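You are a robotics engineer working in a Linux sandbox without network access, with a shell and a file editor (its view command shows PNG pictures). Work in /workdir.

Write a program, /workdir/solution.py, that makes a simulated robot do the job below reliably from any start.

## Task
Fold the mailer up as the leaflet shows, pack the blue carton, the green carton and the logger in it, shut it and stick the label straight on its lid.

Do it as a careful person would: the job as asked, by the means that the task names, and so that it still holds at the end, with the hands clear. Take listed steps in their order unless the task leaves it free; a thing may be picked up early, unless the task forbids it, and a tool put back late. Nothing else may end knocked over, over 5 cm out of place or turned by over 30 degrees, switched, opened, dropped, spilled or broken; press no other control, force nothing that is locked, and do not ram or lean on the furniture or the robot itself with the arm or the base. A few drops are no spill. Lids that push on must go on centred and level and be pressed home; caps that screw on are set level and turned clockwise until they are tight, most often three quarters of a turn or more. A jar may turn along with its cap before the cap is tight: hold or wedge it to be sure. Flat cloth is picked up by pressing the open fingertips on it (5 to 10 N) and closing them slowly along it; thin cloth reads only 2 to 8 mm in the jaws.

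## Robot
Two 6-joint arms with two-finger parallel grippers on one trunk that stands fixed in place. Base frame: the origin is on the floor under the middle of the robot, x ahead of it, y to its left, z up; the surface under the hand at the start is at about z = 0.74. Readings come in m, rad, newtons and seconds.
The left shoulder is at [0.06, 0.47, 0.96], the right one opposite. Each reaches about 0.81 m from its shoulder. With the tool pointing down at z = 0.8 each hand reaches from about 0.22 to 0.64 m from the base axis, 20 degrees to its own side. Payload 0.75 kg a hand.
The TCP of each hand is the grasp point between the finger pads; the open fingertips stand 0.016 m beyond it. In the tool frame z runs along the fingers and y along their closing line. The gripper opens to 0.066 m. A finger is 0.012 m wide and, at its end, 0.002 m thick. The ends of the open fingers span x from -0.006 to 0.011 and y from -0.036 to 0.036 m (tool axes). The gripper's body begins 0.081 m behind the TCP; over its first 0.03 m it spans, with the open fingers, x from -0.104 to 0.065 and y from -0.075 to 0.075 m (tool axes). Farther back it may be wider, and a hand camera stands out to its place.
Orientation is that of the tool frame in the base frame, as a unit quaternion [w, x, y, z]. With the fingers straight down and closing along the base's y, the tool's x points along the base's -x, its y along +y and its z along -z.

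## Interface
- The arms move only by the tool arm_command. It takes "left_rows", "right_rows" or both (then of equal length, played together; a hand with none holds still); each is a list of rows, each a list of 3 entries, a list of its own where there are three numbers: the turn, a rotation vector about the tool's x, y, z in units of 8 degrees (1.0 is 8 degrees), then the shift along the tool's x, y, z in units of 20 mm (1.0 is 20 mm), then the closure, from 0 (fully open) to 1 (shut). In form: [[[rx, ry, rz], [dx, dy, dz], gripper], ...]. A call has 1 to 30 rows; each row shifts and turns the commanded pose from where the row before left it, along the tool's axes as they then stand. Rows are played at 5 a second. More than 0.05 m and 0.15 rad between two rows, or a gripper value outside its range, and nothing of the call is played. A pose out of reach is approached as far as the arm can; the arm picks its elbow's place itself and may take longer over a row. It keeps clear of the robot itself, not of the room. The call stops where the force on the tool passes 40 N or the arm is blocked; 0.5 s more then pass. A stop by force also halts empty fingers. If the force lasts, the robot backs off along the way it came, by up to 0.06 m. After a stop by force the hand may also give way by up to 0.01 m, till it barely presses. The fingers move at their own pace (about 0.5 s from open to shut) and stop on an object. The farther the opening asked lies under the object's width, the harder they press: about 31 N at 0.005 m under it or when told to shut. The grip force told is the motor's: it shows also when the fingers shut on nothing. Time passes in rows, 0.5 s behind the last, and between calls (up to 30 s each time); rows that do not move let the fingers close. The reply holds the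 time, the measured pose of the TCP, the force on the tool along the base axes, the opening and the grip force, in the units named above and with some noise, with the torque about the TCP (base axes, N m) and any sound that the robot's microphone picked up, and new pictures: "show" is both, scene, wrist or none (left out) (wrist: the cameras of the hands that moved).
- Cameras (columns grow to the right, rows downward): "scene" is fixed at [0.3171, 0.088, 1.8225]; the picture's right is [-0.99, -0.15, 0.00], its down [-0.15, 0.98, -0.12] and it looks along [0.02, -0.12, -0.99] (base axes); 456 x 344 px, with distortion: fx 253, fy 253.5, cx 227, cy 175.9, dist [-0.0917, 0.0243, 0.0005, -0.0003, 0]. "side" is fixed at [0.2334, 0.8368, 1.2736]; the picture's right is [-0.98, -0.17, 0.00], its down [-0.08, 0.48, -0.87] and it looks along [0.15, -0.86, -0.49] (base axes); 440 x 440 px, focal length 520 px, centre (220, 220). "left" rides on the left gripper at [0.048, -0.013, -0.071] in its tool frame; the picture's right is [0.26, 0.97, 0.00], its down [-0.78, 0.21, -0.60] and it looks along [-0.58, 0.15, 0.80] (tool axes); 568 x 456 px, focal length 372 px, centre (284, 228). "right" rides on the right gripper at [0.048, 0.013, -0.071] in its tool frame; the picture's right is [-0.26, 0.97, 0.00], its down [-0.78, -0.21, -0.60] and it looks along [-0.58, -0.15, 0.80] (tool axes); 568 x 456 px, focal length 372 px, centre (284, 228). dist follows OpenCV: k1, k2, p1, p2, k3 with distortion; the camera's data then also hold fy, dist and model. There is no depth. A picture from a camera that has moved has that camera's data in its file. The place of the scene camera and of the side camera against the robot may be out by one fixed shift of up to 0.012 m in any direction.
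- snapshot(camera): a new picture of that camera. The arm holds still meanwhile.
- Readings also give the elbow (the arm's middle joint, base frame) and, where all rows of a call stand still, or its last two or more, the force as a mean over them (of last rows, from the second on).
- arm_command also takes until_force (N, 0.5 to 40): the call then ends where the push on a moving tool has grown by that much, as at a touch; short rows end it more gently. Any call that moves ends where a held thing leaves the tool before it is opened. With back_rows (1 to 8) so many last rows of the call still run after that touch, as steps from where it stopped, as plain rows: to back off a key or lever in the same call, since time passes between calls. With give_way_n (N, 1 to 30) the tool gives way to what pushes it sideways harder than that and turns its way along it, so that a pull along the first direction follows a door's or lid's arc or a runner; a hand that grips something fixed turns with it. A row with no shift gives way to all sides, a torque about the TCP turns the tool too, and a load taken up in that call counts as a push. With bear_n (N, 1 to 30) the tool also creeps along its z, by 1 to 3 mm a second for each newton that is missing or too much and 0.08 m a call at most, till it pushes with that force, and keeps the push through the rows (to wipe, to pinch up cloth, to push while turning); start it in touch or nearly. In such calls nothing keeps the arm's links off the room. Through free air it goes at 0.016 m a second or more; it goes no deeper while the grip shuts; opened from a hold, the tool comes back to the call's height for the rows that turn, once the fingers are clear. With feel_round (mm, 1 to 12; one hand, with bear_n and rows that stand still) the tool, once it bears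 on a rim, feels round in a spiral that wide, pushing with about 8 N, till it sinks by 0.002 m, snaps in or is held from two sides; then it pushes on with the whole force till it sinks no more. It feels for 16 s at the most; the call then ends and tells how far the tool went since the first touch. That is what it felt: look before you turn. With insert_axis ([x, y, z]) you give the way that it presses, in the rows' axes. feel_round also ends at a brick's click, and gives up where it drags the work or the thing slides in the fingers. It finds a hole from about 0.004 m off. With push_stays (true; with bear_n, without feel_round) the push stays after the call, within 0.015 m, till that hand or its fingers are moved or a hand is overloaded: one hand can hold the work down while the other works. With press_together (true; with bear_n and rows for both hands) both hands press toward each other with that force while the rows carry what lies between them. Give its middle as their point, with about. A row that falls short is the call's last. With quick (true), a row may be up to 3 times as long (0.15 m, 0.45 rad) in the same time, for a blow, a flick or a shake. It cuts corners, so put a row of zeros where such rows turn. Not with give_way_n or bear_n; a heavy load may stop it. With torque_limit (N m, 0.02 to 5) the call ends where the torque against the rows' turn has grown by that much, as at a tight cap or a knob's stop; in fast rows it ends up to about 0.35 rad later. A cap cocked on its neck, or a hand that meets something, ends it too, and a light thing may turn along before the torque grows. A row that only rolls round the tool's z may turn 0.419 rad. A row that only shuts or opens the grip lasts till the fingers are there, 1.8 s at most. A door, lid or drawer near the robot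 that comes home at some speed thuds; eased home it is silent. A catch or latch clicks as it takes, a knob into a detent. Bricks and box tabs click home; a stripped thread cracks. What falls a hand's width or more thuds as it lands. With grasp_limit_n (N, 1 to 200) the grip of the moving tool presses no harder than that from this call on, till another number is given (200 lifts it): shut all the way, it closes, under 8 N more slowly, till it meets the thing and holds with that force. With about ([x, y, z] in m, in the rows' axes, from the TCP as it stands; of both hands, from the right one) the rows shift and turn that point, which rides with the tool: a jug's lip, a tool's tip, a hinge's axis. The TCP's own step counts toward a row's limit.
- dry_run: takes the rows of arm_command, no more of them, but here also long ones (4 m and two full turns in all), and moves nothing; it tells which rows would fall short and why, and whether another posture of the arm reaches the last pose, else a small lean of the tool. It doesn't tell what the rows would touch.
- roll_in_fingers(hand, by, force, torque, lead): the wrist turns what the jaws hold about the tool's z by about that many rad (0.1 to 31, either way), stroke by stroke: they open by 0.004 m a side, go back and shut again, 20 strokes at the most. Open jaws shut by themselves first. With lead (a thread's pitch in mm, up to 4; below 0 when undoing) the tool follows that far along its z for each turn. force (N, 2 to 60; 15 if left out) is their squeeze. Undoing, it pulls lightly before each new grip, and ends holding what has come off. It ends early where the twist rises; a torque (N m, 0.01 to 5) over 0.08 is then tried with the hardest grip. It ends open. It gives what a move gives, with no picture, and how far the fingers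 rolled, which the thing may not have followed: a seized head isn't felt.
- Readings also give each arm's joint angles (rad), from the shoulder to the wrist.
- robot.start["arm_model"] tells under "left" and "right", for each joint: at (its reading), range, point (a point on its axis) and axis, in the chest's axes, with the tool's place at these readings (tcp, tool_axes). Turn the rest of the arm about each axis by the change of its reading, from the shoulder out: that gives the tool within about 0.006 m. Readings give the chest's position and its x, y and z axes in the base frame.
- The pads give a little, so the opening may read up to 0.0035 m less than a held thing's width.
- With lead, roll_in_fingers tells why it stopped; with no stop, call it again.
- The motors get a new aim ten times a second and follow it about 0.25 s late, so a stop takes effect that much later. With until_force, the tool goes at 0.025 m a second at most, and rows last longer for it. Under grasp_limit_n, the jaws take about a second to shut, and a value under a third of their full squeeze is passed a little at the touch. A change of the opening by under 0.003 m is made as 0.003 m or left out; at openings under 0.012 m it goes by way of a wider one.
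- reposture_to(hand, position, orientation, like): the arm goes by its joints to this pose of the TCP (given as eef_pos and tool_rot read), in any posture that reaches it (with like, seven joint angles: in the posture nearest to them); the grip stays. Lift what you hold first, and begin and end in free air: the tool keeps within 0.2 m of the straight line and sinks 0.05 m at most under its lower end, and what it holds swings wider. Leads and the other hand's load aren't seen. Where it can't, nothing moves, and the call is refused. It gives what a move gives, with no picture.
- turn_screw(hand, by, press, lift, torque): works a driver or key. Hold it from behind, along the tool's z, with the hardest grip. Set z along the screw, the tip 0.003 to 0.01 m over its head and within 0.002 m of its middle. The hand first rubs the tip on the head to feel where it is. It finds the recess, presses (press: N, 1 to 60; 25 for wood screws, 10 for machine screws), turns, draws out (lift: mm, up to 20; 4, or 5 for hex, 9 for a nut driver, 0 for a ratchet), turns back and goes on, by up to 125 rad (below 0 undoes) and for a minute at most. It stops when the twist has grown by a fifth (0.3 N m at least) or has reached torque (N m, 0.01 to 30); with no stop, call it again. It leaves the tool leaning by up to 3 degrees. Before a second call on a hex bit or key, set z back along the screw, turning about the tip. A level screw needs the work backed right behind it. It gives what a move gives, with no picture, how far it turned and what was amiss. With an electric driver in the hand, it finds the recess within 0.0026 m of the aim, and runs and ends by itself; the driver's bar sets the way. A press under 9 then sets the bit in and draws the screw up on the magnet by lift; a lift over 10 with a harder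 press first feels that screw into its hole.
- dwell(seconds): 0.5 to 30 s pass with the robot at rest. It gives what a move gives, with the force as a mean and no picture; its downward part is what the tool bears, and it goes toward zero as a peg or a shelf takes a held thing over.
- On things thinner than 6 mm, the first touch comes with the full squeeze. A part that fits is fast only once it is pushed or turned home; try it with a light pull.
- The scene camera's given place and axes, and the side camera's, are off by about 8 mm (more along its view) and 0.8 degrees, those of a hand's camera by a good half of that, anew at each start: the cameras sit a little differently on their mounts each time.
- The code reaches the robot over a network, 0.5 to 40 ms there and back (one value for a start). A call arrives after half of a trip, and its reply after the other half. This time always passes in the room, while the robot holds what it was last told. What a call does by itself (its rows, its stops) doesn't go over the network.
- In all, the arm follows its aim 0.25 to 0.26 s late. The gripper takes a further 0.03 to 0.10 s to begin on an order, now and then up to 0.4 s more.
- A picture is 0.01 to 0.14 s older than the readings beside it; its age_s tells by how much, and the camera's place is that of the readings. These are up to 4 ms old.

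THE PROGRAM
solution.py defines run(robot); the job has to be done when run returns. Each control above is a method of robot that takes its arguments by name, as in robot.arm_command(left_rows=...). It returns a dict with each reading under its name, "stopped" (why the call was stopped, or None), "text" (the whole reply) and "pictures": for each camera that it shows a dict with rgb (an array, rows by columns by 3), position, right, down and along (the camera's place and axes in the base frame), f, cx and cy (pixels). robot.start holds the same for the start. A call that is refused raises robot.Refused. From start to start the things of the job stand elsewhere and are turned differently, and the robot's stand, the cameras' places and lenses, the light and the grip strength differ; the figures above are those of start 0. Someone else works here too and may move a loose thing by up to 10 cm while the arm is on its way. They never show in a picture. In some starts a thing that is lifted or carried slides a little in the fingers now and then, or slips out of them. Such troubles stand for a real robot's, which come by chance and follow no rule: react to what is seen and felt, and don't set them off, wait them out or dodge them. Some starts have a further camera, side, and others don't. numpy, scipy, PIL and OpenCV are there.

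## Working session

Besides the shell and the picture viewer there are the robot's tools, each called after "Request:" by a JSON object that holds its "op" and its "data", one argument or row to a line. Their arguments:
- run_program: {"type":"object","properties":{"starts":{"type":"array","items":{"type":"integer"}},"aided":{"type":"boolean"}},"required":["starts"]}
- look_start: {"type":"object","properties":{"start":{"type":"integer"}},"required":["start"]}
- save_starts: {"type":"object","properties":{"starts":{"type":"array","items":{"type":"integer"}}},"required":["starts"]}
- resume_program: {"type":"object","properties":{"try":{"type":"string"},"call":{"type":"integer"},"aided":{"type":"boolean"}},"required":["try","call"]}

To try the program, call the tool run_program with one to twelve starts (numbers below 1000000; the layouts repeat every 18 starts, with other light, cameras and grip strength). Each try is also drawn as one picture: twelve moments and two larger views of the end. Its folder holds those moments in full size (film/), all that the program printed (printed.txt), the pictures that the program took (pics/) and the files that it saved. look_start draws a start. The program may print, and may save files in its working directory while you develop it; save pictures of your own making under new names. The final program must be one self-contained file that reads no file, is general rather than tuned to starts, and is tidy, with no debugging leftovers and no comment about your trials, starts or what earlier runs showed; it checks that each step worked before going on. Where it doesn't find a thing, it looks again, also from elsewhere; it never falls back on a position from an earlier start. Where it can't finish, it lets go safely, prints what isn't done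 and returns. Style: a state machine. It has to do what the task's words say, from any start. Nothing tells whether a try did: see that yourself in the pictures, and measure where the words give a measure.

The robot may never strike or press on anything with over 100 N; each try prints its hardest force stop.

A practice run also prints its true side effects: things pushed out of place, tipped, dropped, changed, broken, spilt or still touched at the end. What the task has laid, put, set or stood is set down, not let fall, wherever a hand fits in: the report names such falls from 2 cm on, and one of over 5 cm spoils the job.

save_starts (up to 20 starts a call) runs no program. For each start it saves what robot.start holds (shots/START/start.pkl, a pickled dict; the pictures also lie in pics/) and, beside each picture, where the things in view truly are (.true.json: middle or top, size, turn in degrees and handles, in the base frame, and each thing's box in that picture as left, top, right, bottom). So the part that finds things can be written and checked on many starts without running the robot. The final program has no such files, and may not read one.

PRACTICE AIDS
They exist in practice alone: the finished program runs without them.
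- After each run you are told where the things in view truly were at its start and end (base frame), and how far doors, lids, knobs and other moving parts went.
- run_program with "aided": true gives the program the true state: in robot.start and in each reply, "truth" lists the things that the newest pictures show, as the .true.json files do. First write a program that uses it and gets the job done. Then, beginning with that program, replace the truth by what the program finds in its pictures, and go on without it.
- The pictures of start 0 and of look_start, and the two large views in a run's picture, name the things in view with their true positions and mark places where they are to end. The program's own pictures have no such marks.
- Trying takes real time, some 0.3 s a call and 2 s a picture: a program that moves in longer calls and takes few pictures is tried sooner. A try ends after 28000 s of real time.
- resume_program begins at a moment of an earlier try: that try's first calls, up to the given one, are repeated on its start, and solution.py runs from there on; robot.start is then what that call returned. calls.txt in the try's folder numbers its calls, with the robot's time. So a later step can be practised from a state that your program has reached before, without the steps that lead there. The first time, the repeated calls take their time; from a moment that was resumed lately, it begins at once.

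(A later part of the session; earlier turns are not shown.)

```bash
cd /workdir && cat dev/p1_base.py dev/p2_arm.py
```

```text
import cv2
import numpy as np
from scipy.optimize import least_squares
from scipy.spatial.transform import Rotation

HANDS = ('left', 'right')
SIDE = {'left': 1, 'right': -1}
OTHER = {'left': 'right', 'right': 'left'}
X, Y, Z = np.eye(3)
DOWN = np.diag([-1.0, 1.0, -1.0])
TABLE = 0.74
CARD = 0.0028
OPEN = 0.066
TIP = 0.016


class Trouble(Exception):
    """A step did not work and cannot be mended."""


# ---------------------------------------------------------------- geometry

def unit(v):
    v = np.asarray(v, float)
    return v / np.linalg.norm(v)


def from_rotvec(v):
    return cv2.Rodrigues(np.asarray(v, float))[0]


def to_rotvec(R):
    return Rotation.from_matrix(R).as_rotvec()


def from_quat(q):
    return Rotation.from_quat([q[1], q[2], q[3], q[0]]).as_matrix()


def rot(axis, degrees):
    return from_rotvec(unit(axis) * np.radians(degrees))


def frame(z, y):
    """Tool orientation with the fingers along z and the closing line as near to y as it can be."""
    z = unit(z)
    y = unit(np.asarray(y, float) - z * np.dot(y, z))
    return np.column_stack([np.cross(y, z), y, z])


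def wrap(degrees, period=360.0):
    return (degrees + period / 2) % period - period / 2


def mm(*values):
    return np.array(values, float) / 1000


# ---------------------------------------------------------------- the blank

def make_blank():
    """Each panel's parent, a point and the axis of its crease, and its outline on the flat blank.

    The mailer's frame has u toward the lid, v to the left and its origin under the middle of the floor.
    """
    def mirrored(half):
        return half + [(u, -v) for u, v in reversed(half)]

    panels = {
        'floor': (None, (0, 0), (0, 1), mirrored([(-54, 95.8), (54, 95.8)])),
        'front': ('floor', (-54, 0), (0, 1),
                  mirrored([(-54, 92.4), (-108.8, 92.4), (-108.8, 12), (-101, 8.5), (-98, 3)])),
        'back': ('floor', (54, 0), (0, -1), mirrored([(54, 92.4), (108.9, 92.4)])),
        'lid': ('back', (108.9, 0), (0, -1), mirrored([(108.9, 84.4), (214.3, 84.4)])),
        'tuck': ('lid', (214.3, 0), (0, -1),
                 mirrored([(214.3, 80), (240, 80), (249, 78), (256, 73), (261, 66), (263, 58)]))}
    ear = [(56.8, 92.4), (56.8, 138), (61, 142), (91, 142), (105.3, 118), (107, 92.4)]
    wing = [(112, 84.4), (114, 93), (121, 104), (137, 119), (156.5, 130), (191, 130), (207, 84.4)]
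    inner = [(51, 157.4), (48.5, 210.6), (38, 210.6), (36.5, 213.4), (20, 213.4), (18.5, 210.6)]
    for side, s in SIDE.items():
        for name, parent, v, outline in (
                ('back ear', 'back', 92.4, ear),
                ('front ear', 'front', 92.4, [(-u, v) for u, v in ear]),
                ('wing', 'lid', 84.4, wing),
                ('outer', 'floor', 95.8, [(-55, 95.8), (55, 95.8), (55, 150.8), (-55, 150.8)]),
                ('top', side + ' outer', 150.8, [(-51, 150.8), (51, 150.8), (51, 157.4), (-51, 157.4)]),
                ('inner', side + ' top', 157.4, inner + [(-u, v) for u, v in reversed(inner)])):
            panels[side + ' ' + name] = (parent, (0, s * v), (s, 0), [(u, s * v) for u, v in outline])
    half = CARD * 500
    return {name: (parent, mm(*point, half), np.array([*axis, 0.0]), np.array([mm(u, v, half) for u, v in outline]))
            for name, (parent, point, axis, outline) in panels.items()}


BLANK = make_blank()


def panel_poses(angles):
    """Turn and shift that take each panel from the flat blank to its place, for crease angles in degrees."""
    poses = {'floor': (np.eye(3), np.zeros(3))}
    for name, (parent, point, axis, _) in BLANK.items():
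        if parent:
            R, t = poses[parent]
            fold = from_rotvec(axis * np.radians(angles.get(name, 0.0)))
            poses[name] = (R @ fold, t + R @ (point - fold @ point))
    return poses


def outline_samples(outline, step=0.005):
    """Points along an outline, and its counter-clockwise direction at each."""
    ahead = np.roll(outline, -1, 0)
    sense = np.sign(np.cross(outline, ahead)[:, 2].sum())
    points, directions = [], []
    for a, b in zip(outline, ahead):
        count = max(1, round(np.linalg.norm(b - a) / step))
        points += [a + (b - a) * (i + 0.5) / count for i in range(count)]
        directions += [unit(b - a) * sense] * count
    return np.array(points), np.array(directions)


SAMPLES = {name: outline_samples(panel[3]) for name, panel in BLANK.items()}


# ---------------------------------------------------------------- the arms

JOINTS = [0, 1, 3, 4, 5, 6]
FRICTION = mm(2.2, 1.5, 7.2, 1.8, 2.8, 1.8)     # rad by which a joint trails its command
LOADED = mm(0.0, 1.65, 0.0, 0.0, 0.0, 0.0)      # more of that for each N m of the arm's weight
SAG = mm(0.0, 2.2, 2.0, 4.0, 2.5, 1.0)          # rad by which a joint yields to each N m of that weight
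STIFFNESS = np.array([80.0, 250, 200, 70, 60, 12])     # N m for each rad
NO_PUSH = np.zeros(3)


class Arm:
    """Kinematics of one arm, its calibration, and an estimate of the command that it holds."""

    def __init__(self, start, hand):
        model, chest = start['arm_model'][hand], np.array(start['chest position'])
        self.hand = hand
        self.at = np.array(model['at'])[JOINTS]
        self.range = np.array(model['range'])[JOINTS]
        self.points = np.array(model['point'])[JOINTS] + chest
        self.axes = np.array([unit(model['axis'][i]) for i in JOINTS])
        self.tcp = np.array(model['tcp']) + chest
        self.tool = Rotation.from_matrix(np.array(model['tool_axes']).T).as_matrix()
        self.offset = np.zeros(6)
        along = unit([-0.578, SIDE[hand] * 0.153, 0.8016])
        right = unit(np.cross(along, Z))
        self.mount = (np.column_stack([right, np.cross(along, right), along]), mm(48, -SIDE[hand] * 12.7, -72))
        self.read(start)
        self.restart()
        self.opening = self.width

    def chain(self, q):
        R, t, points, axes = np.eye(3), np.zeros(3), [], []
        for point, axis, angle in zip(self.points, self.axes, q - self.at):
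            points.append(R @ point + t)
            axes.append(R @ axis)
            turn = from_rotvec(axis * angle)
            t = t + R @ (point - turn @ point)
            R = R @ turn
        return R @ self.tcp + t, R @ self.tool, np.array(points), np.array(axes)

    def solve(self, p, R, q):
        """Joint angles near q that give the pose, and by how much they miss it."""
        for _ in range(60):
            p0, R0, points, axes = self.chain(q)
            error = np.r_[p - p0, 0.2 * to_rotvec(R @ R0.T)]
            if np.linalg.norm(error) < 2e-5:
                break
            J = np.vstack([np.cross(axes, p0 - points).T, 0.2 * axes.T])
            step = J.T @ np.linalg.solve(J @ J.T + 1e-5 * np.eye(6), error)
            q = np.clip(q + step * min(1.0, 0.3 / np.abs(step).max()), self.range[:, 0], self.range[:, 1])
        return q, np.linalg.norm(error)

    def softness(self, q):
        """How far each joint sags, and how far it trails."""
        p, R, points, axes = self.chain(q)
        weights = ((1, 7.8, (points[1] + 2 * points[2]) / 3), (2, 7.4, (points[2] + points[4]) / 2),
                   (5, 8.8, 0.6 * points[4] + 0.4 * p - 0.01 * R[:, 0]))
        load = sum(w * np.cross(axes, c - points)[:, 2] * (np.arange(6) <= last) for last, w, c in weights)
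        return SAG * load, FRICTION + LOADED * np.abs(load)

    def restart(self):
        """After a stop, the command lies where the arm is."""
        self.aim, self.wound, self.command = self.q, self.q, self.q + self.softness(self.q)[0]
        self.lean, self.push, self.trust, self.planted = np.zeros(6), NO_PUSH, 0, False

    def read(self, reply):
        hand = self.hand
        self.q = self.solve(np.array(reply[hand + '_eef_pos']), from_quat(reply[hand + '_tool_rot']),
                            np.array(reply[hand + '_joint angles'])[JOINTS])[0]
        self.width = reply[hand + '_gripper_width']
        self.force = np.array(reply[hand + '_wrist_force'])

    def pose(self):
        """Where the tool truly is."""
        return self.chain(self.q + self.offset)[:2]

    def aimed(self):
        """Where the tool was last sent."""
        return self.chain(self.aim + self.offset)[:2]

    def camera(self):
        p, R = self.pose()
        return R @ self.mount[0], p + R @ self.mount[1]

    def settle(self, before):
        """After a move through free air, the joints' friction tells where the command must lie."""
        sag, friction = self.softness(self.q)
        self.trust += 1
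        lag = self.command - sag - self.q
        sliding = (np.abs(self.q - before) > 0.002) & (np.abs(self.lean) > 0.9)
        lag += max(0.3, 1 / self.trust) * (np.where(sliding, self.lean * friction, np.clip(lag, -friction, friction)) - lag)
        self.command = self.q + sag + lag

    def rows(self, poses):
        """Rows that take the true tool through the poses, led ahead by the joints' friction, sag and push."""
        q, wound, lean, rows, plan = self.aim, self.wound, self.lean, [], []
        p0, R0 = self.chain(self.command)[:2]
        for p, R, opening, push in poses:
            q, miss = self.solve(p, R, q + self.offset)
            if miss > 0.002:
                raise Trouble(f'the {self.hand} hand cannot reach {np.round(p, 3)}')
            points, axes = self.chain(q)[2:]
            q = q - self.offset
            goal = q + np.cross(axes, p + TIP * R[:, 2] - points) @ push / STIFFNESS
            wound, lean = goal, lean if self.planted else np.clip(lean + (goal - wound) / 0.0008, -1, 1)
            sag, friction = self.softness(q)
            command = wound + lean * friction + sag
            p1, R1 = self.chain(command)[:2]
            rows.append([(to_rotvec(R0.T @ R1) / np.radians(8)).tolist(), (R0.T @ (p1 - p0) / 0.02).tolist(),
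                         float(np.clip(1 - opening / OPEN, 0, 1))])
            plan.append((q, wound, command, lean, push))
            p0, R0 = p1, R1
        return rows, plan


class Body:
    """Both arms and the cameras."""

    def __init__(self, robot):
        self.robot = robot
        self.arms = {hand: Arm(robot.start, hand) for hand in HANDS}
        self.fixed = {name: camera_pose(picture) for name, picture in robot.start['pictures'].items()
                      if name not in HANDS}
        self.reply = robot.start

    def take(self, reply):
        self.reply = reply
        for arm in self.arms.values():
            arm.read(reply)

    def move(self, ways, step=0.025, turn=0.11, touching=False, rest=0, **options):
        """Take the hands, in step, through their waypoints: position, orientation, opening and, if any, push."""
        poses = {hand: [] for hand in ways}
        now = {hand: (*self.arms[hand].aimed(), self.arms[hand].opening, self.arms[hand].push) for hand in ways}
        for k in range(max(len(way) for way in ways.values())):
            goal = {hand: [a if b is None else b for a, b in zip(now[hand], (*way[min(k, len(way) - 1)], NO_PUSH))]
                    for hand, way in ways.items()}
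            turns = {hand: to_rotvec(goal[hand][1] @ now[hand][1].T) for hand in ways}
            count = max(1, *(int(np.ceil(max(np.linalg.norm(goal[hand][0] - now[hand][0]) / step,
                                             np.linalg.norm(goal[hand][3] - now[hand][3]) / 4,
                                             np.linalg.norm(turns[hand]) / turn) - 0.1)) for hand in ways))
            for hand in ways:
                (p0, R0, w0, f0), (p1, _, w1, f1) = now[hand], goal[hand]
                poses[hand] += [(p0 + (p1 - p0) * t, from_rotvec(turns[hand] * t) @ R0, w0 + (w1 - w0) * t, f0 + (f1 - f0) * t)
                                for t in np.arange(1, count + 1) / count]
            now = goal
        plans = {hand: self.arms[hand].rows(poses[hand] + poses[hand][-1:] * rest) for hand in ways}
        total = len(next(iter(plans.values()))[0])
        for first in range(0, total, 30):
            last = min(first + 30, total)
            before = {hand: self.arms[hand].q for hand in ways}
            self.take(self.robot.arm_command(**{hand + '_rows': plans[hand][0][first:last] for hand in ways},
                                             show='none', **options))
            cut = self.reply['stopped'] or 'out of reach' in self.reply['text']
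            for hand in ways:
                arm = self.arms[hand]
                arm.aim, arm.wound, arm.command, arm.lean, arm.push = plans[hand][1][last - 1]
                arm.opening = now[hand][2]
                if cut:
                    arm.restart()
                elif not touching and not arm.push.any() and last == total:
                    arm.settle(before[hand])
            if cut:
                return False
        return True

    def look(self, name):
        """A new picture, with the camera's calibrated pose."""
        picture = prepare(self.robot.snapshot(camera=name)['pictures'][name])
        picture['name'] = name
        if name in HANDS:
            picture['q'] = self.arms[name].q
        picture['pose'] = self.arms[name].camera() if name in HANDS else self.fixed[name]
        return picture
```

```bash
cd /workdir && cat dev/exp0.py dev/exp1.py dev/exp2.py dev/e18.py dev/e19.py mkx.sh ck.sh
```

```text
def PARK(h): return (np.array([0.27,SIDE[h]*0.36,1.02]),DOWN,OPEN)
def view_pose(arm,target,dist,lean,pitch,roll):
    s=SIDE[arm.hand]; R=rot(X,-s*lean)@rot(Y,pitch)@DOWN@rot(Z,-s*roll)
    look=R@arm.mount[0]@unit([0,-0.2,1])
    return target-look*dist-R@arm.mount[1],R,OPEN
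def survey(b):
    b.move({h:[(b.arms[h].pose()[0]*[1,1,0]+[0,0,1.02],None,None),PARK(h)] for h in HANDS})
    pics=[b.look(n) for n in b.fixed]
    place,share=find_flat_blank(pics[0]); print('coarse',place*[1000,1000,1],share)
    for h in HANDS:
        s=SIDE[h]; M=rot(Z,place[2]); c=np.array([*place[:2],TABLE])
        for u,v,dist,lean,pitch,roll in ((60,90,0.30,0,0,0),(30,110,0.24,10,20,35),(70,60,0.27,35,-10,-30),(40,60,0.25,45,25,0),(20,100,0.22,20,10,-60)):
            t=c+M@mm(u,s*v,0)
            for k in range(10):
                W=view_pose(b.arms[h],t+[0,s*0.02*k,0],dist,lean,pitch,roll); q,miss=b.arms[h].solve(W[0],W[1],b.arms[h].q)
                if miss<1e-3 and q[2]>0.7: break
            b.move({h:[W]}); pics.append(b.look(h))
        b.move({h:[PARK(h)]})
    t=time.time(); place=calibrate(b,pics,place); print('place',place*[1000,1000,1],time.time()-t)
    for h in HANDS: print(h,np.degrees(b.arms[h].offset),b.arms[h].mount[1]*1000)
    return place,pics

class Ex:
    def __init__(s,b,place): s.b=b; s.place=np.array(place)
    @property
    def M(s): return rot(Z,s.place[2])
    def P(s,u,v,z): return np.array([*s.place[:2],TABLE])+s.M@mm(u,v,z)
    def W(s,pt,R,finger=0,w=0.):
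        R=s.M@R; return s.P(*pt[:3])-R@[0.0023,finger*(w/2+0.001),0.016],R,w,(s.M@np.array(pt[3:],float) if len(pt)>3 else NO_PUSH)
    def tip(s,h,finger=0):
        a=s.b.arms[h]; p,R=a.pose(); return 1000*s.M.T@(p+R@[0.0023,finger*(a.width/2+0.001),0.016]-s.P(0,0,0))
    def go(s,h,pts,R,finger=0,w=0.,say=False,**kw):
        ok=s.b.move({h:[s.W(p,R,finger,w) for p in pts]},**kw)
        if say: print('  ',s.b.robot.n,h[0],np.array(pts[-1],float),'->',s.tip(h,finger),'F',s.b.arms[h].force,s.b.arms[h].width,s.b.reply[h+'_gripper_force'])
        return ok
    def tcp(s,h):
        return 1000*s.M.T@(s.b.arms[h].pose()[0]-s.P(0,0,0))
    def shift(s,h,d,w=None,R=None,say=True,**kw):
        a=s.b.arms[h]; ok=s.b.move({h:[(a.aimed()[0]+s.M@mm(*d),None if R is None else s.M@R,w)]},**kw)
        if say: print('  ',s.b.robot.n,h[0],'by',d,'tips',s.tip(h,-1),s.tip(h,1),'F',a.force,a.width,s.b.reply[h+'_gripper_force'])
        return ok
    def see(s,*cams,tag=''):
        pics=[s.b.look(c) for c in cams]; report(s.b.robot,tag); return pics
    def sync(s):
        m=s.b.robot.truth['mailer']; s.place=np.array([*m['centre'][:2],m['yaw']+90.])
def dr(a): return np.cos(np.radians(a)),np.sin(np.radians(a))
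def now(b,n): return b.robot.truth['mailer '+n]['now']
def dr(a): return np.cos(np.radians(a)),np.sin(np.radians(a))
def now(b,n): return b.robot.truth['mailer '+n]['now']
class E2:
    def __init__(s,b,place): s.b=b; s.place=np.array(place,float)
    def W(s,hand,tip,tilt,opening=0.0,finger=0,place=None):
        place=s.place if place is None else place
        S=np.diag([1.0,SIDE[hand],1.0]); M=rot(Z,place[2])
        R=M@S@rot(Y,-(tilt[3] if len(tilt)>3 else 0))@rot(X,-tilt[0])@rot(Y,-tilt[1])@DOWN@rot(Z,tilt[2])@S
        return np.array([*place[:2],TABLE])+M@S@mm(*tip[:3])-R@[0.0023,SIDE[hand]*finger*(opening/2+0.001),TIP],R,opening,(M@S@np.array(tip[3:],float) if len(tip)>3 else NO_PUSH)
    def tip(s,h,finger=0):
        a=s.b.arms[h]; p,R=a.pose(); return 1000*(rot(Z,s.place[2]).T@(p+R@[0.0023,SIDE[h]*finger*(a.width/2+0.001),TIP]-[*s.place[:2],TABLE]))*[1,SIDE[h],1]
    def go(s,h,pts,tilt,w=0.,finger=0,say=True,**kw):
        if not isinstance(tilt,list): tilt=[tilt]*len(pts)
        ok=s.b.move({h:[s.W(h,p,t,w,finger) for p,t in zip(pts,tilt)]},**kw)
        if say: print('  ',s.b.robot.n,h[0],np.array(pts[-1],float),'->',s.tip(h,finger),'F',s.b.arms[h].force,s.b.arms[h].width)
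        return ok
    def see(s,*cams,tag=''):
        pics=[s.b.look(c) for c in cams]; report(s.b.robot,tag); return pics
    def sync(s):
        s.see('scene'); m=s.b.robot.truth['mailer']; s.place=np.array([*m['centre'][:2],m['yaw']+90.])
    def hold(s,h,u,v,tilt,f=15,w=0.,z=100):
        s.go(h,[(u,v,z),(u,v,12)],tilt,w,say=False); s.go(h,[(u,v,1),(u,v,1,0,0,-f)],tilt,w,step=0.004,touching=True)
    def up(s,*hands,z=0.1):
        s.b.move({h:[(s.b.arms[h].aimed()[0],None,None),(s.b.arms[h].aimed()[0]+[0,0,z],None,None)] for h in hands},touching=True)
    def slide(s,goal,f=6):
        def W(h,z,f,t):
            pl=s.place+(goal-s.place)*t; p,_,w,F=s.W(h,(50,80,z,0,0,-f),(0,0,0),place=pl); R=s.W(h,(0,0,0),(20,10,0),place=goal)[1]
            return p+[0,0,-TIP]-R[:,2]*TIP,R,w,F
        s.b.move({h:[W(h,100,0,0),W(h,12,0,0)] for h in HANDS})
        s.b.move({h:[W(h,1,0,0),W(h,1,f,0)] for h in HANDS},step=0.004,touching=True)
        s.b.move({h:[W(h,1,f,t) for t in np.linspace(0.1,1,10)] for h in HANDS},step=0.006,touching=True,rest=2)
        s.place=goal; print([ (s.tip(h),s.b.arms[h].force) for h in HANDS]); s.up(*HANDS,z=0.08); s.sync()

class E3(E2):
    held=None
    def hold(s,h,u,v,tilt,f=14,w=0.,z=100):
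        E2.hold(s,h,u,v,tilt,f,w,z); s.held=(h,s.W(h,(u,v,1,0,0,-f),tilt,w)); s.b.arms[h].planted=True
    def let(s,z=0.1):
        h=s.held[0]; s.held=None; s.b.arms[h].planted=False; s.up(h,z=z)
    def go(s,h,pts,tilt,w=0.,finger=0,say=True,opp=0.7,**kw):
        if not isinstance(tilt,list): tilt=[tilt]*len(pts)
        if not isinstance(w,list): w=[w]*len(pts)
        ways={h:[s.W(h,p,t,ww,finger) for p,t,ww in zip(pts,tilt,w)]}
        if s.held and s.held[0]!=h:
            o,H=s.held
            if any(W[3][:2].any() for W in ways[h]) or s.b.arms[o].push[:2].any():
                ways[o]=[(*H[:3],H[3]-opp*W[3]*[1,1,0]) for W in ways[h]]
        ok=s.b.move(ways,**kw)
        if say: print('  ',s.b.robot.n,h[0],np.array(pts[-1],float),'->',s.tip(h,finger),'F',s.b.arms[h].force,'w%.1f'%(s.b.arms[h].width*1000),*(('| H',s.tip(OTHER[h]),s.b.arms[OTHER[h]].force) if s.held else ()))
        if not ok: print('CUT')
        return ok
    def turn(s,*cams,tag=''): return s.see(*cams,tag=tag)

def tline(e,h,pts,tilts,w=0.,finger=0,cams=None,**kw):
    for p,t in zip(pts,tilts if isinstance(tilts,list) else [tilts]*len(pts)):
        e.go(h,[p],t,w,finger,touching=True,**kw); e.see(*(cams or [h]))

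def pry(e,h,edge,out,top,f=10,down=18,bias=0.3,spin=None,dwell=15):
    """edge (u,v) own side; out: 'front' or 'side'"""
    b=e.b; a=b.arms[h]; L0=2.4
    spin=(0 if out=='side' else 90) if spin is None else spin
    d=np.array({'front':[-1,0],'far':[1,0],'side':[0,1]}[out]); g=-1 if spin==0 or out=='far' else 1
    u,v=np.array(edge)+d*(3-67)
    def W(L,z,F,w,cmd):
        p,R,_,P=e.W(h,(u,v,z,0,0,-F),(L*d[1],-L*d[0],spin),w,g); return p,R,cmd,P
    def moment(): return np.array(b.reply[h+'_moment'])@np.cross(rot(Z,e.place[2])@[d[0],d[1]*SIDE[h],0],Z)
    def say(t): print('  ',b.robot.n,t,'in',e.tip(h,g),'out',e.tip(h,-g),'F',a.force,'M%.2f'%moment(),'w%.1f'%(a.width*1000),b.reply[h+'_gripper_force'])
    L=L0+bias
    b.move({h:[W(L,70,0,OPEN,OPEN),W(L,12,0,OPEN,OPEN)]})
    b.move({h:[W(L,2,0,OPEN,OPEN),W(L,2,down,OPEN,OPEN)]},step=0.003,touching=True); say('down'); a.planted=True
    for k in range(5):
        if moment()<0.1: break
        L-=0.3; b.move({h:[W(L,2,down,OPEN,OPEN)]},touching=True); say('%.1f'%L)
    b.move({h:[W(L,2,down,OPEN-0.003,0.054)]},touching=True,rest=3,grasp_limit_n=f); say('shut')
    w=a.width; a.planted=False
    b.move({h:[W(L-t,2,down,w-0.007*(1-dr(t)[0]),0.048) for t in (1,2,4,7,top/2,top)]},touching=True,turn=0.04,rest=dwell); say('top'); e.see(h)
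    p,R=a.aimed(); b.move({h:[(p,R,0.048,a.push/2),(p,R,OPEN,a.push/2)]},touching=True,rest=1)
    b.move({h:[(p,R,OPEN),(p+0.07*Z,R,OPEN)]},touching=True); e.see(h); e.sync()

def slide(s,goal,f=11,mu=0.35,spot=(50,80),tilt=(20,10,0)):
    def P(h,t): return s.W(h,(*spot,1),(0,0,0),place=s.place+(goal-s.place)*t)[0]-Z*TIP
    def W(h,z,f,t,drag=0):
        R=s.W(h,(0,0,0),tilt,place=goal)[1]
        return P(h,t)+Z*(z-1)/1000-R[:,2]*TIP,R,0.0,-f*Z+drag*f*unit(P(h,t+0.01)-P(h,t))
    s.b.move({h:[W(h,100,0,0),W(h,12,0,0)] for h in HANDS})
    s.b.move({h:[W(h,1,0,0),W(h,1,f,0)] for h in HANDS},step=0.004,touching=True)
    s.b.move({h:[W(h,1,f,t,mu) for t in np.linspace(0.1,1,10)] for h in HANDS},step=0.006,touching=True,rest=2)
    s.place=goal; print([ (s.tip(h),s.b.arms[h].force) for h in HANDS]); s.up(*HANDS,z=0.08); s.sync()
E3.slide=slide
def travel(e,ways,z=1.0):
    """joint space at height"""
    b=e.b; out={}
    for h,W in ways.items():
        a=b.arms[h]; p0,R0=a.aimed(); 
        q0=a.solve(p0*[1,1,0]+Z*max(z,p0[2]),R0,a.aim+a.offset)[0]
        best=None
        for roll in (-2,-0.7,0.7,2):
            q1,miss=a.solve(W[0]*[1,1,0]+Z*max(z,W[0][2]),W[1],np.r_[SIDE[h]*0+a.at[0]*0+q0[0],0.0,1.2,0,1.0,roll])
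            if miss<1e-3 and q1[4]>0.05 and (best is None or np.abs(q1[3:]).sum()<np.abs(best[3:]).sum()): best=q1
        if best is None: raise Trouble('no posture')
        out[h]=[(*a.chain(q0+(best-q0)*t)[:2],W[2]) for t in np.linspace(0,1,9)]+[W]
    return b.move(out,step=0.03,turn=0.12)
E3.travel=travel
def bring(e,goal,tol=(0.006,0.008,2.5),**kw):
    goal=np.array(goal,float)
    for k in range(3):
        if (np.abs(e.place-goal)<tol).all(): return
        e.slide(goal,**kw)
E3.bring=bring
def slide(s,goal,f=12,mu=0.4,spot=(-10,136),tilt=(15,0,90)):
    b=s.b; start=s.place.copy()
    def P(h,pl): return np.array([*pl[:2],TABLE])+rot(Z,pl[2])@mm(spot[0],SIDE[h]*spot[1],0)
    def W(h,z,f,pl,drag=np.zeros(3)):
        R=s.W(h,(0,0,0),tilt,place=pl)[1]
        return P(h,pl)+Z*z/1000-R@[0.0023,0,TIP],R,0.0,-f*Z+f*drag
    def tips(): return {h:b.arms[h].pose()[0]+b.arms[h].pose()[1]@[0.0023,0,TIP] for h in HANDS}
    s.travel({h:W(h,90,0,start) for h in HANDS})
    b.move({h:[W(h,12,0,start)] for h in HANDS})
    b.move({h:[W(h,2,0,start),W(h,2,f,start)] for h in HANDS},step=0.004,touching=True)
    t0=tips(); aim=start.copy(); target=goal.copy(); at=start
    for k in range(4):
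        D={h:mu*unit(P(h,goal)-P(h,at)) for h in HANDS}
        b.move({h:[W(h,2,f,aim+(target-aim)*t,D[h]) for t in (0.1,0.4,0.7,1)] for h in HANDS},step=0.008,touching=True,rest=2); aim=target.copy()
        t1=tips(); d0,d1=(t['left']-t['right'] for t in (t0,t1)); turn=np.degrees(np.arctan2(d1[1],d1[0])-np.arctan2(d0[1],d0[0]))
        c=(t1['left']+t1['right'])/2+rot(Z,turn)@(np.array([*start[:2],0])-(t0['left']+t0['right'])/2); at=np.array([c[0],c[1],start[2]+turn]); print('   slid',at*[1000,1000,1])
        if (np.abs(at-goal)<[0.003,0.004,1.2]).all(): break
        target=target+0.8*(goal-at)
    b.move({h:[W(h,2,f,at),W(h,2,0,at),W(h,90,0,at)] for h in HANDS},touching=True); s.sync()
E3.slide=slide
def lift_lid(e):
    b=e.b
    e.travel({'right':e.W('right',(15,35,110),(15,20,90)),'left':e.W('left',(163,100,110),(0,0,0),OPEN)})
    pry(e,'left',(163,130),'side',20,f=9)
    e.hold('right',15,35,(15,20,90),14); e.sync()
    h='left'; r=115; w=OPEN; g=1; T=(48,0,0)
    e.go(h,[(54+r,150,70),(54+r,142,10)],T,w,g,say=False)
    e.go(h,[(54+r,140,0),(54+r,140,-1,0,0,-3)],T,w,g,step=0.002,touching=True); z0=e.tip(h,g)[2]
    e.go(h,[(54+r,140,z0+1),(54+r,122,z0+1),(54+r,105,z0+8)],T,w,g,step=0.006,touching=True); e.see(h)
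    def arc(a,v=105): c,s=dr(a); return (54+r*c,v,1.4+r*s)
    A=(10,20,30,40,50,60,70,76)
    e.go(h,[arc(a) for a in A],[(48,0,0,0.25*a) for a in A],w,g,touching=True,step=0.012,rest=20); e.see(h,'scene')
    e.go(h,[arc(a) for a in (60,45,36)]+[arc(36,170)],[(48,0,0,0.25*a) for a in (60,45,36,36)],w,g); e.let(); e.see('side'); e.sync()
def over_back(e):
    b=e.b
    def arc(a,v=55):
        r,L,sw=(np.interp(a,(15,60,90,120,150,175),t) for t in ((180,174,170,165,150,140),(62,58,55,45,30,25),(10,4,0,-5,-15,-20)))
        c,s=dr(a); return (54+r*c,v,1.4+r*s),(L,0,90,sw)
    h='right'; a0=now(b,'back wall')-14
    p,t=arc(a0,130)
    e.travel({'left':e.W('left',(-10,190,100),(20,0,90),OPEN),'right':e.W('right',(p[0],p[1],120),t)})
    e.hold('left',-10,190,(20,0,90),16,OPEN); e.sync()
    def sweep(L,**k): P=[arc(*a) if isinstance(a,tuple) else arc(a) for a in L]; e.go(h,[p for p,t in P],[t for p,t in P],touching=True,step=0.02,**k)
    sweep([(a0,130),(a0,55),*np.linspace(a0,141,11)[1:]]); b.take(b.robot.dwell(seconds=7))
    sweep([*range(130,59,-12),(60,130)]); e.let(); e.see('side','left'); e.sync()
def run(robot):
    b,place=load_ck(robot); e=E3(b,place); e.sync(); h='left'; a=b.arms[h]
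    e.travel({'left':e.W('left',(-78,75,150),(0,0,90),OPEN),'right':e.W('right',(20,110,150),(20,0,0),OPEN)})
    pry(e,h,(-108.8,75),'front',38)
    e.go(h,[(-114,70,90)],(25,7,90),OPEN,-1)
    e.hold("right",20,58,(0,0,0),16,OPEN); e.sync(); save_ck(b,e.place)
    th=now(b,'front wall'); c,s=dr(th); eu,ez=-54-54.8*c,54.8*s
    e.go(h,[(eu-12,70,40),(eu-10,70,7)],(25,7,90),OPEN,-1)
    e.go(h,[(eu+3,70,7),(eu+3,70,7,6,0,0)],(25,7,90),OPEN,-1,touching=True,step=0.004); e.see(h)
    for t in (32,42,55):
        c2,s2=dr(t); e.go(h,[(-54-54.8*c2+3,70,7+54.8*(s2-s)*(0.9 if t<50 else 0.8),5,0,2)],(25,7,90),OPEN,-1,touching=True,step=0.004); e.see(h)
    for t in (70,90,110,125,137):
        c2,s2=dr(t); e.go(h,[(-54-40*c2-1.4*s2,70,1.4+40*s2-1.4*c2+(3 if t>100 else 0),3*s2,0,3*c2)],(25,7,90),OPEN,-1,touching=True,step=0.006); e.see(h)
    b.take(b.robot.dwell(seconds=6)); e.see('side')
    e.go(h,[(-54,70,45),(-75,70,45),(-80,70,100)],(25,7,90),OPEN,-1); e.let(); e.see(h,'side'); e.sync(); save_ck(b,e.place)
def raise_back(e):
    b=e.b; h='left'
    e.travel({'right':e.W('right',(-10,192,110),(10,0,-90),OPEN),'left':e.W('left',(230,50,110),(0,0,90),OPEN)})
    pry(e,'left',(263,48),'far',30,f=9)
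    e.hold('right',-10,192,(10,0,-90),16,OPEN); e.sync()
    def arc(a,push=0):
        r,v,L,sw=(np.interp(a,(0,8,25,60,90,120,142),t) for t in ((184,184,184,180,176,170,165),(74,68,56,54,54,52,52),(42,50,62,62,58,45,35),(0,0,0,-8,-15,-18,-20)))
        c,s=dr(a); return (54+r*c,v,1.4+r*s,0,-push,0),(L,0,0,sw)
    T=(42,0,0); w=OPEN
    e.travel({h:e.W(h,(238,92,70),T,w,1)}); e.go(h,[(238,92,10)],T,w,1)
    e.go(h,[(238,90,0),(238,90,-1,0,0,-3)],T,w,1,step=0.002,touching=True); z0=e.tip(h,1)[2]
    e.go(h,[(238,90,z0+1),(238,74,z0+1),(238,74,z0+1,0,-2,0)],T,w,1,step=0.004,touching=True); e.see(h)
    def sweep(L,**k): P=[arc(a,np.interp(a,(8,30),(2,0))) for a in L]; e.go(h,[p for p,t in P],[t for p,t in P],w,1,touching=True,step=0.015,**k)
    for L in ([4,8],[16,25],[36,48,60],[70,80,90],[100,110,120],[130,141]): sweep(L); e.see(h,'side')
    b.take(b.robot.dwell(seconds=6))
    sweep([130,118,106,94,82,70,64]); p,t=arc(64); e.go(h,[(p[0],190,p[2]+20)],t,w,1); e.let(); e.see('side',h); e.sync()
def run(robot):
    b,place=load_ck(robot); e=E3(b,place); e.sync()
    e.bring([0.33,0.04,22.]); save_ck(b,e.place); raise_back(e); save_ck(b,e.place)
#!/bin/sh
cd /workdir/dev; cat p1_base.py p2_arm.py p3_see.py devjob.py exp0.py exp1.py "$@" > ../solution.py
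#!/bin/sh
# ck.sh runs/xxx N : embed checkpoint in solution.py
python3 -c "
import base64,zlib,sys
open('/workdir/solution.py','a').write('\nCKPT=%r\n'%base64.b64encode(zlib.compress(open('/workdir/$1/ck_$2.pkl','rb').read())).decode())"
```

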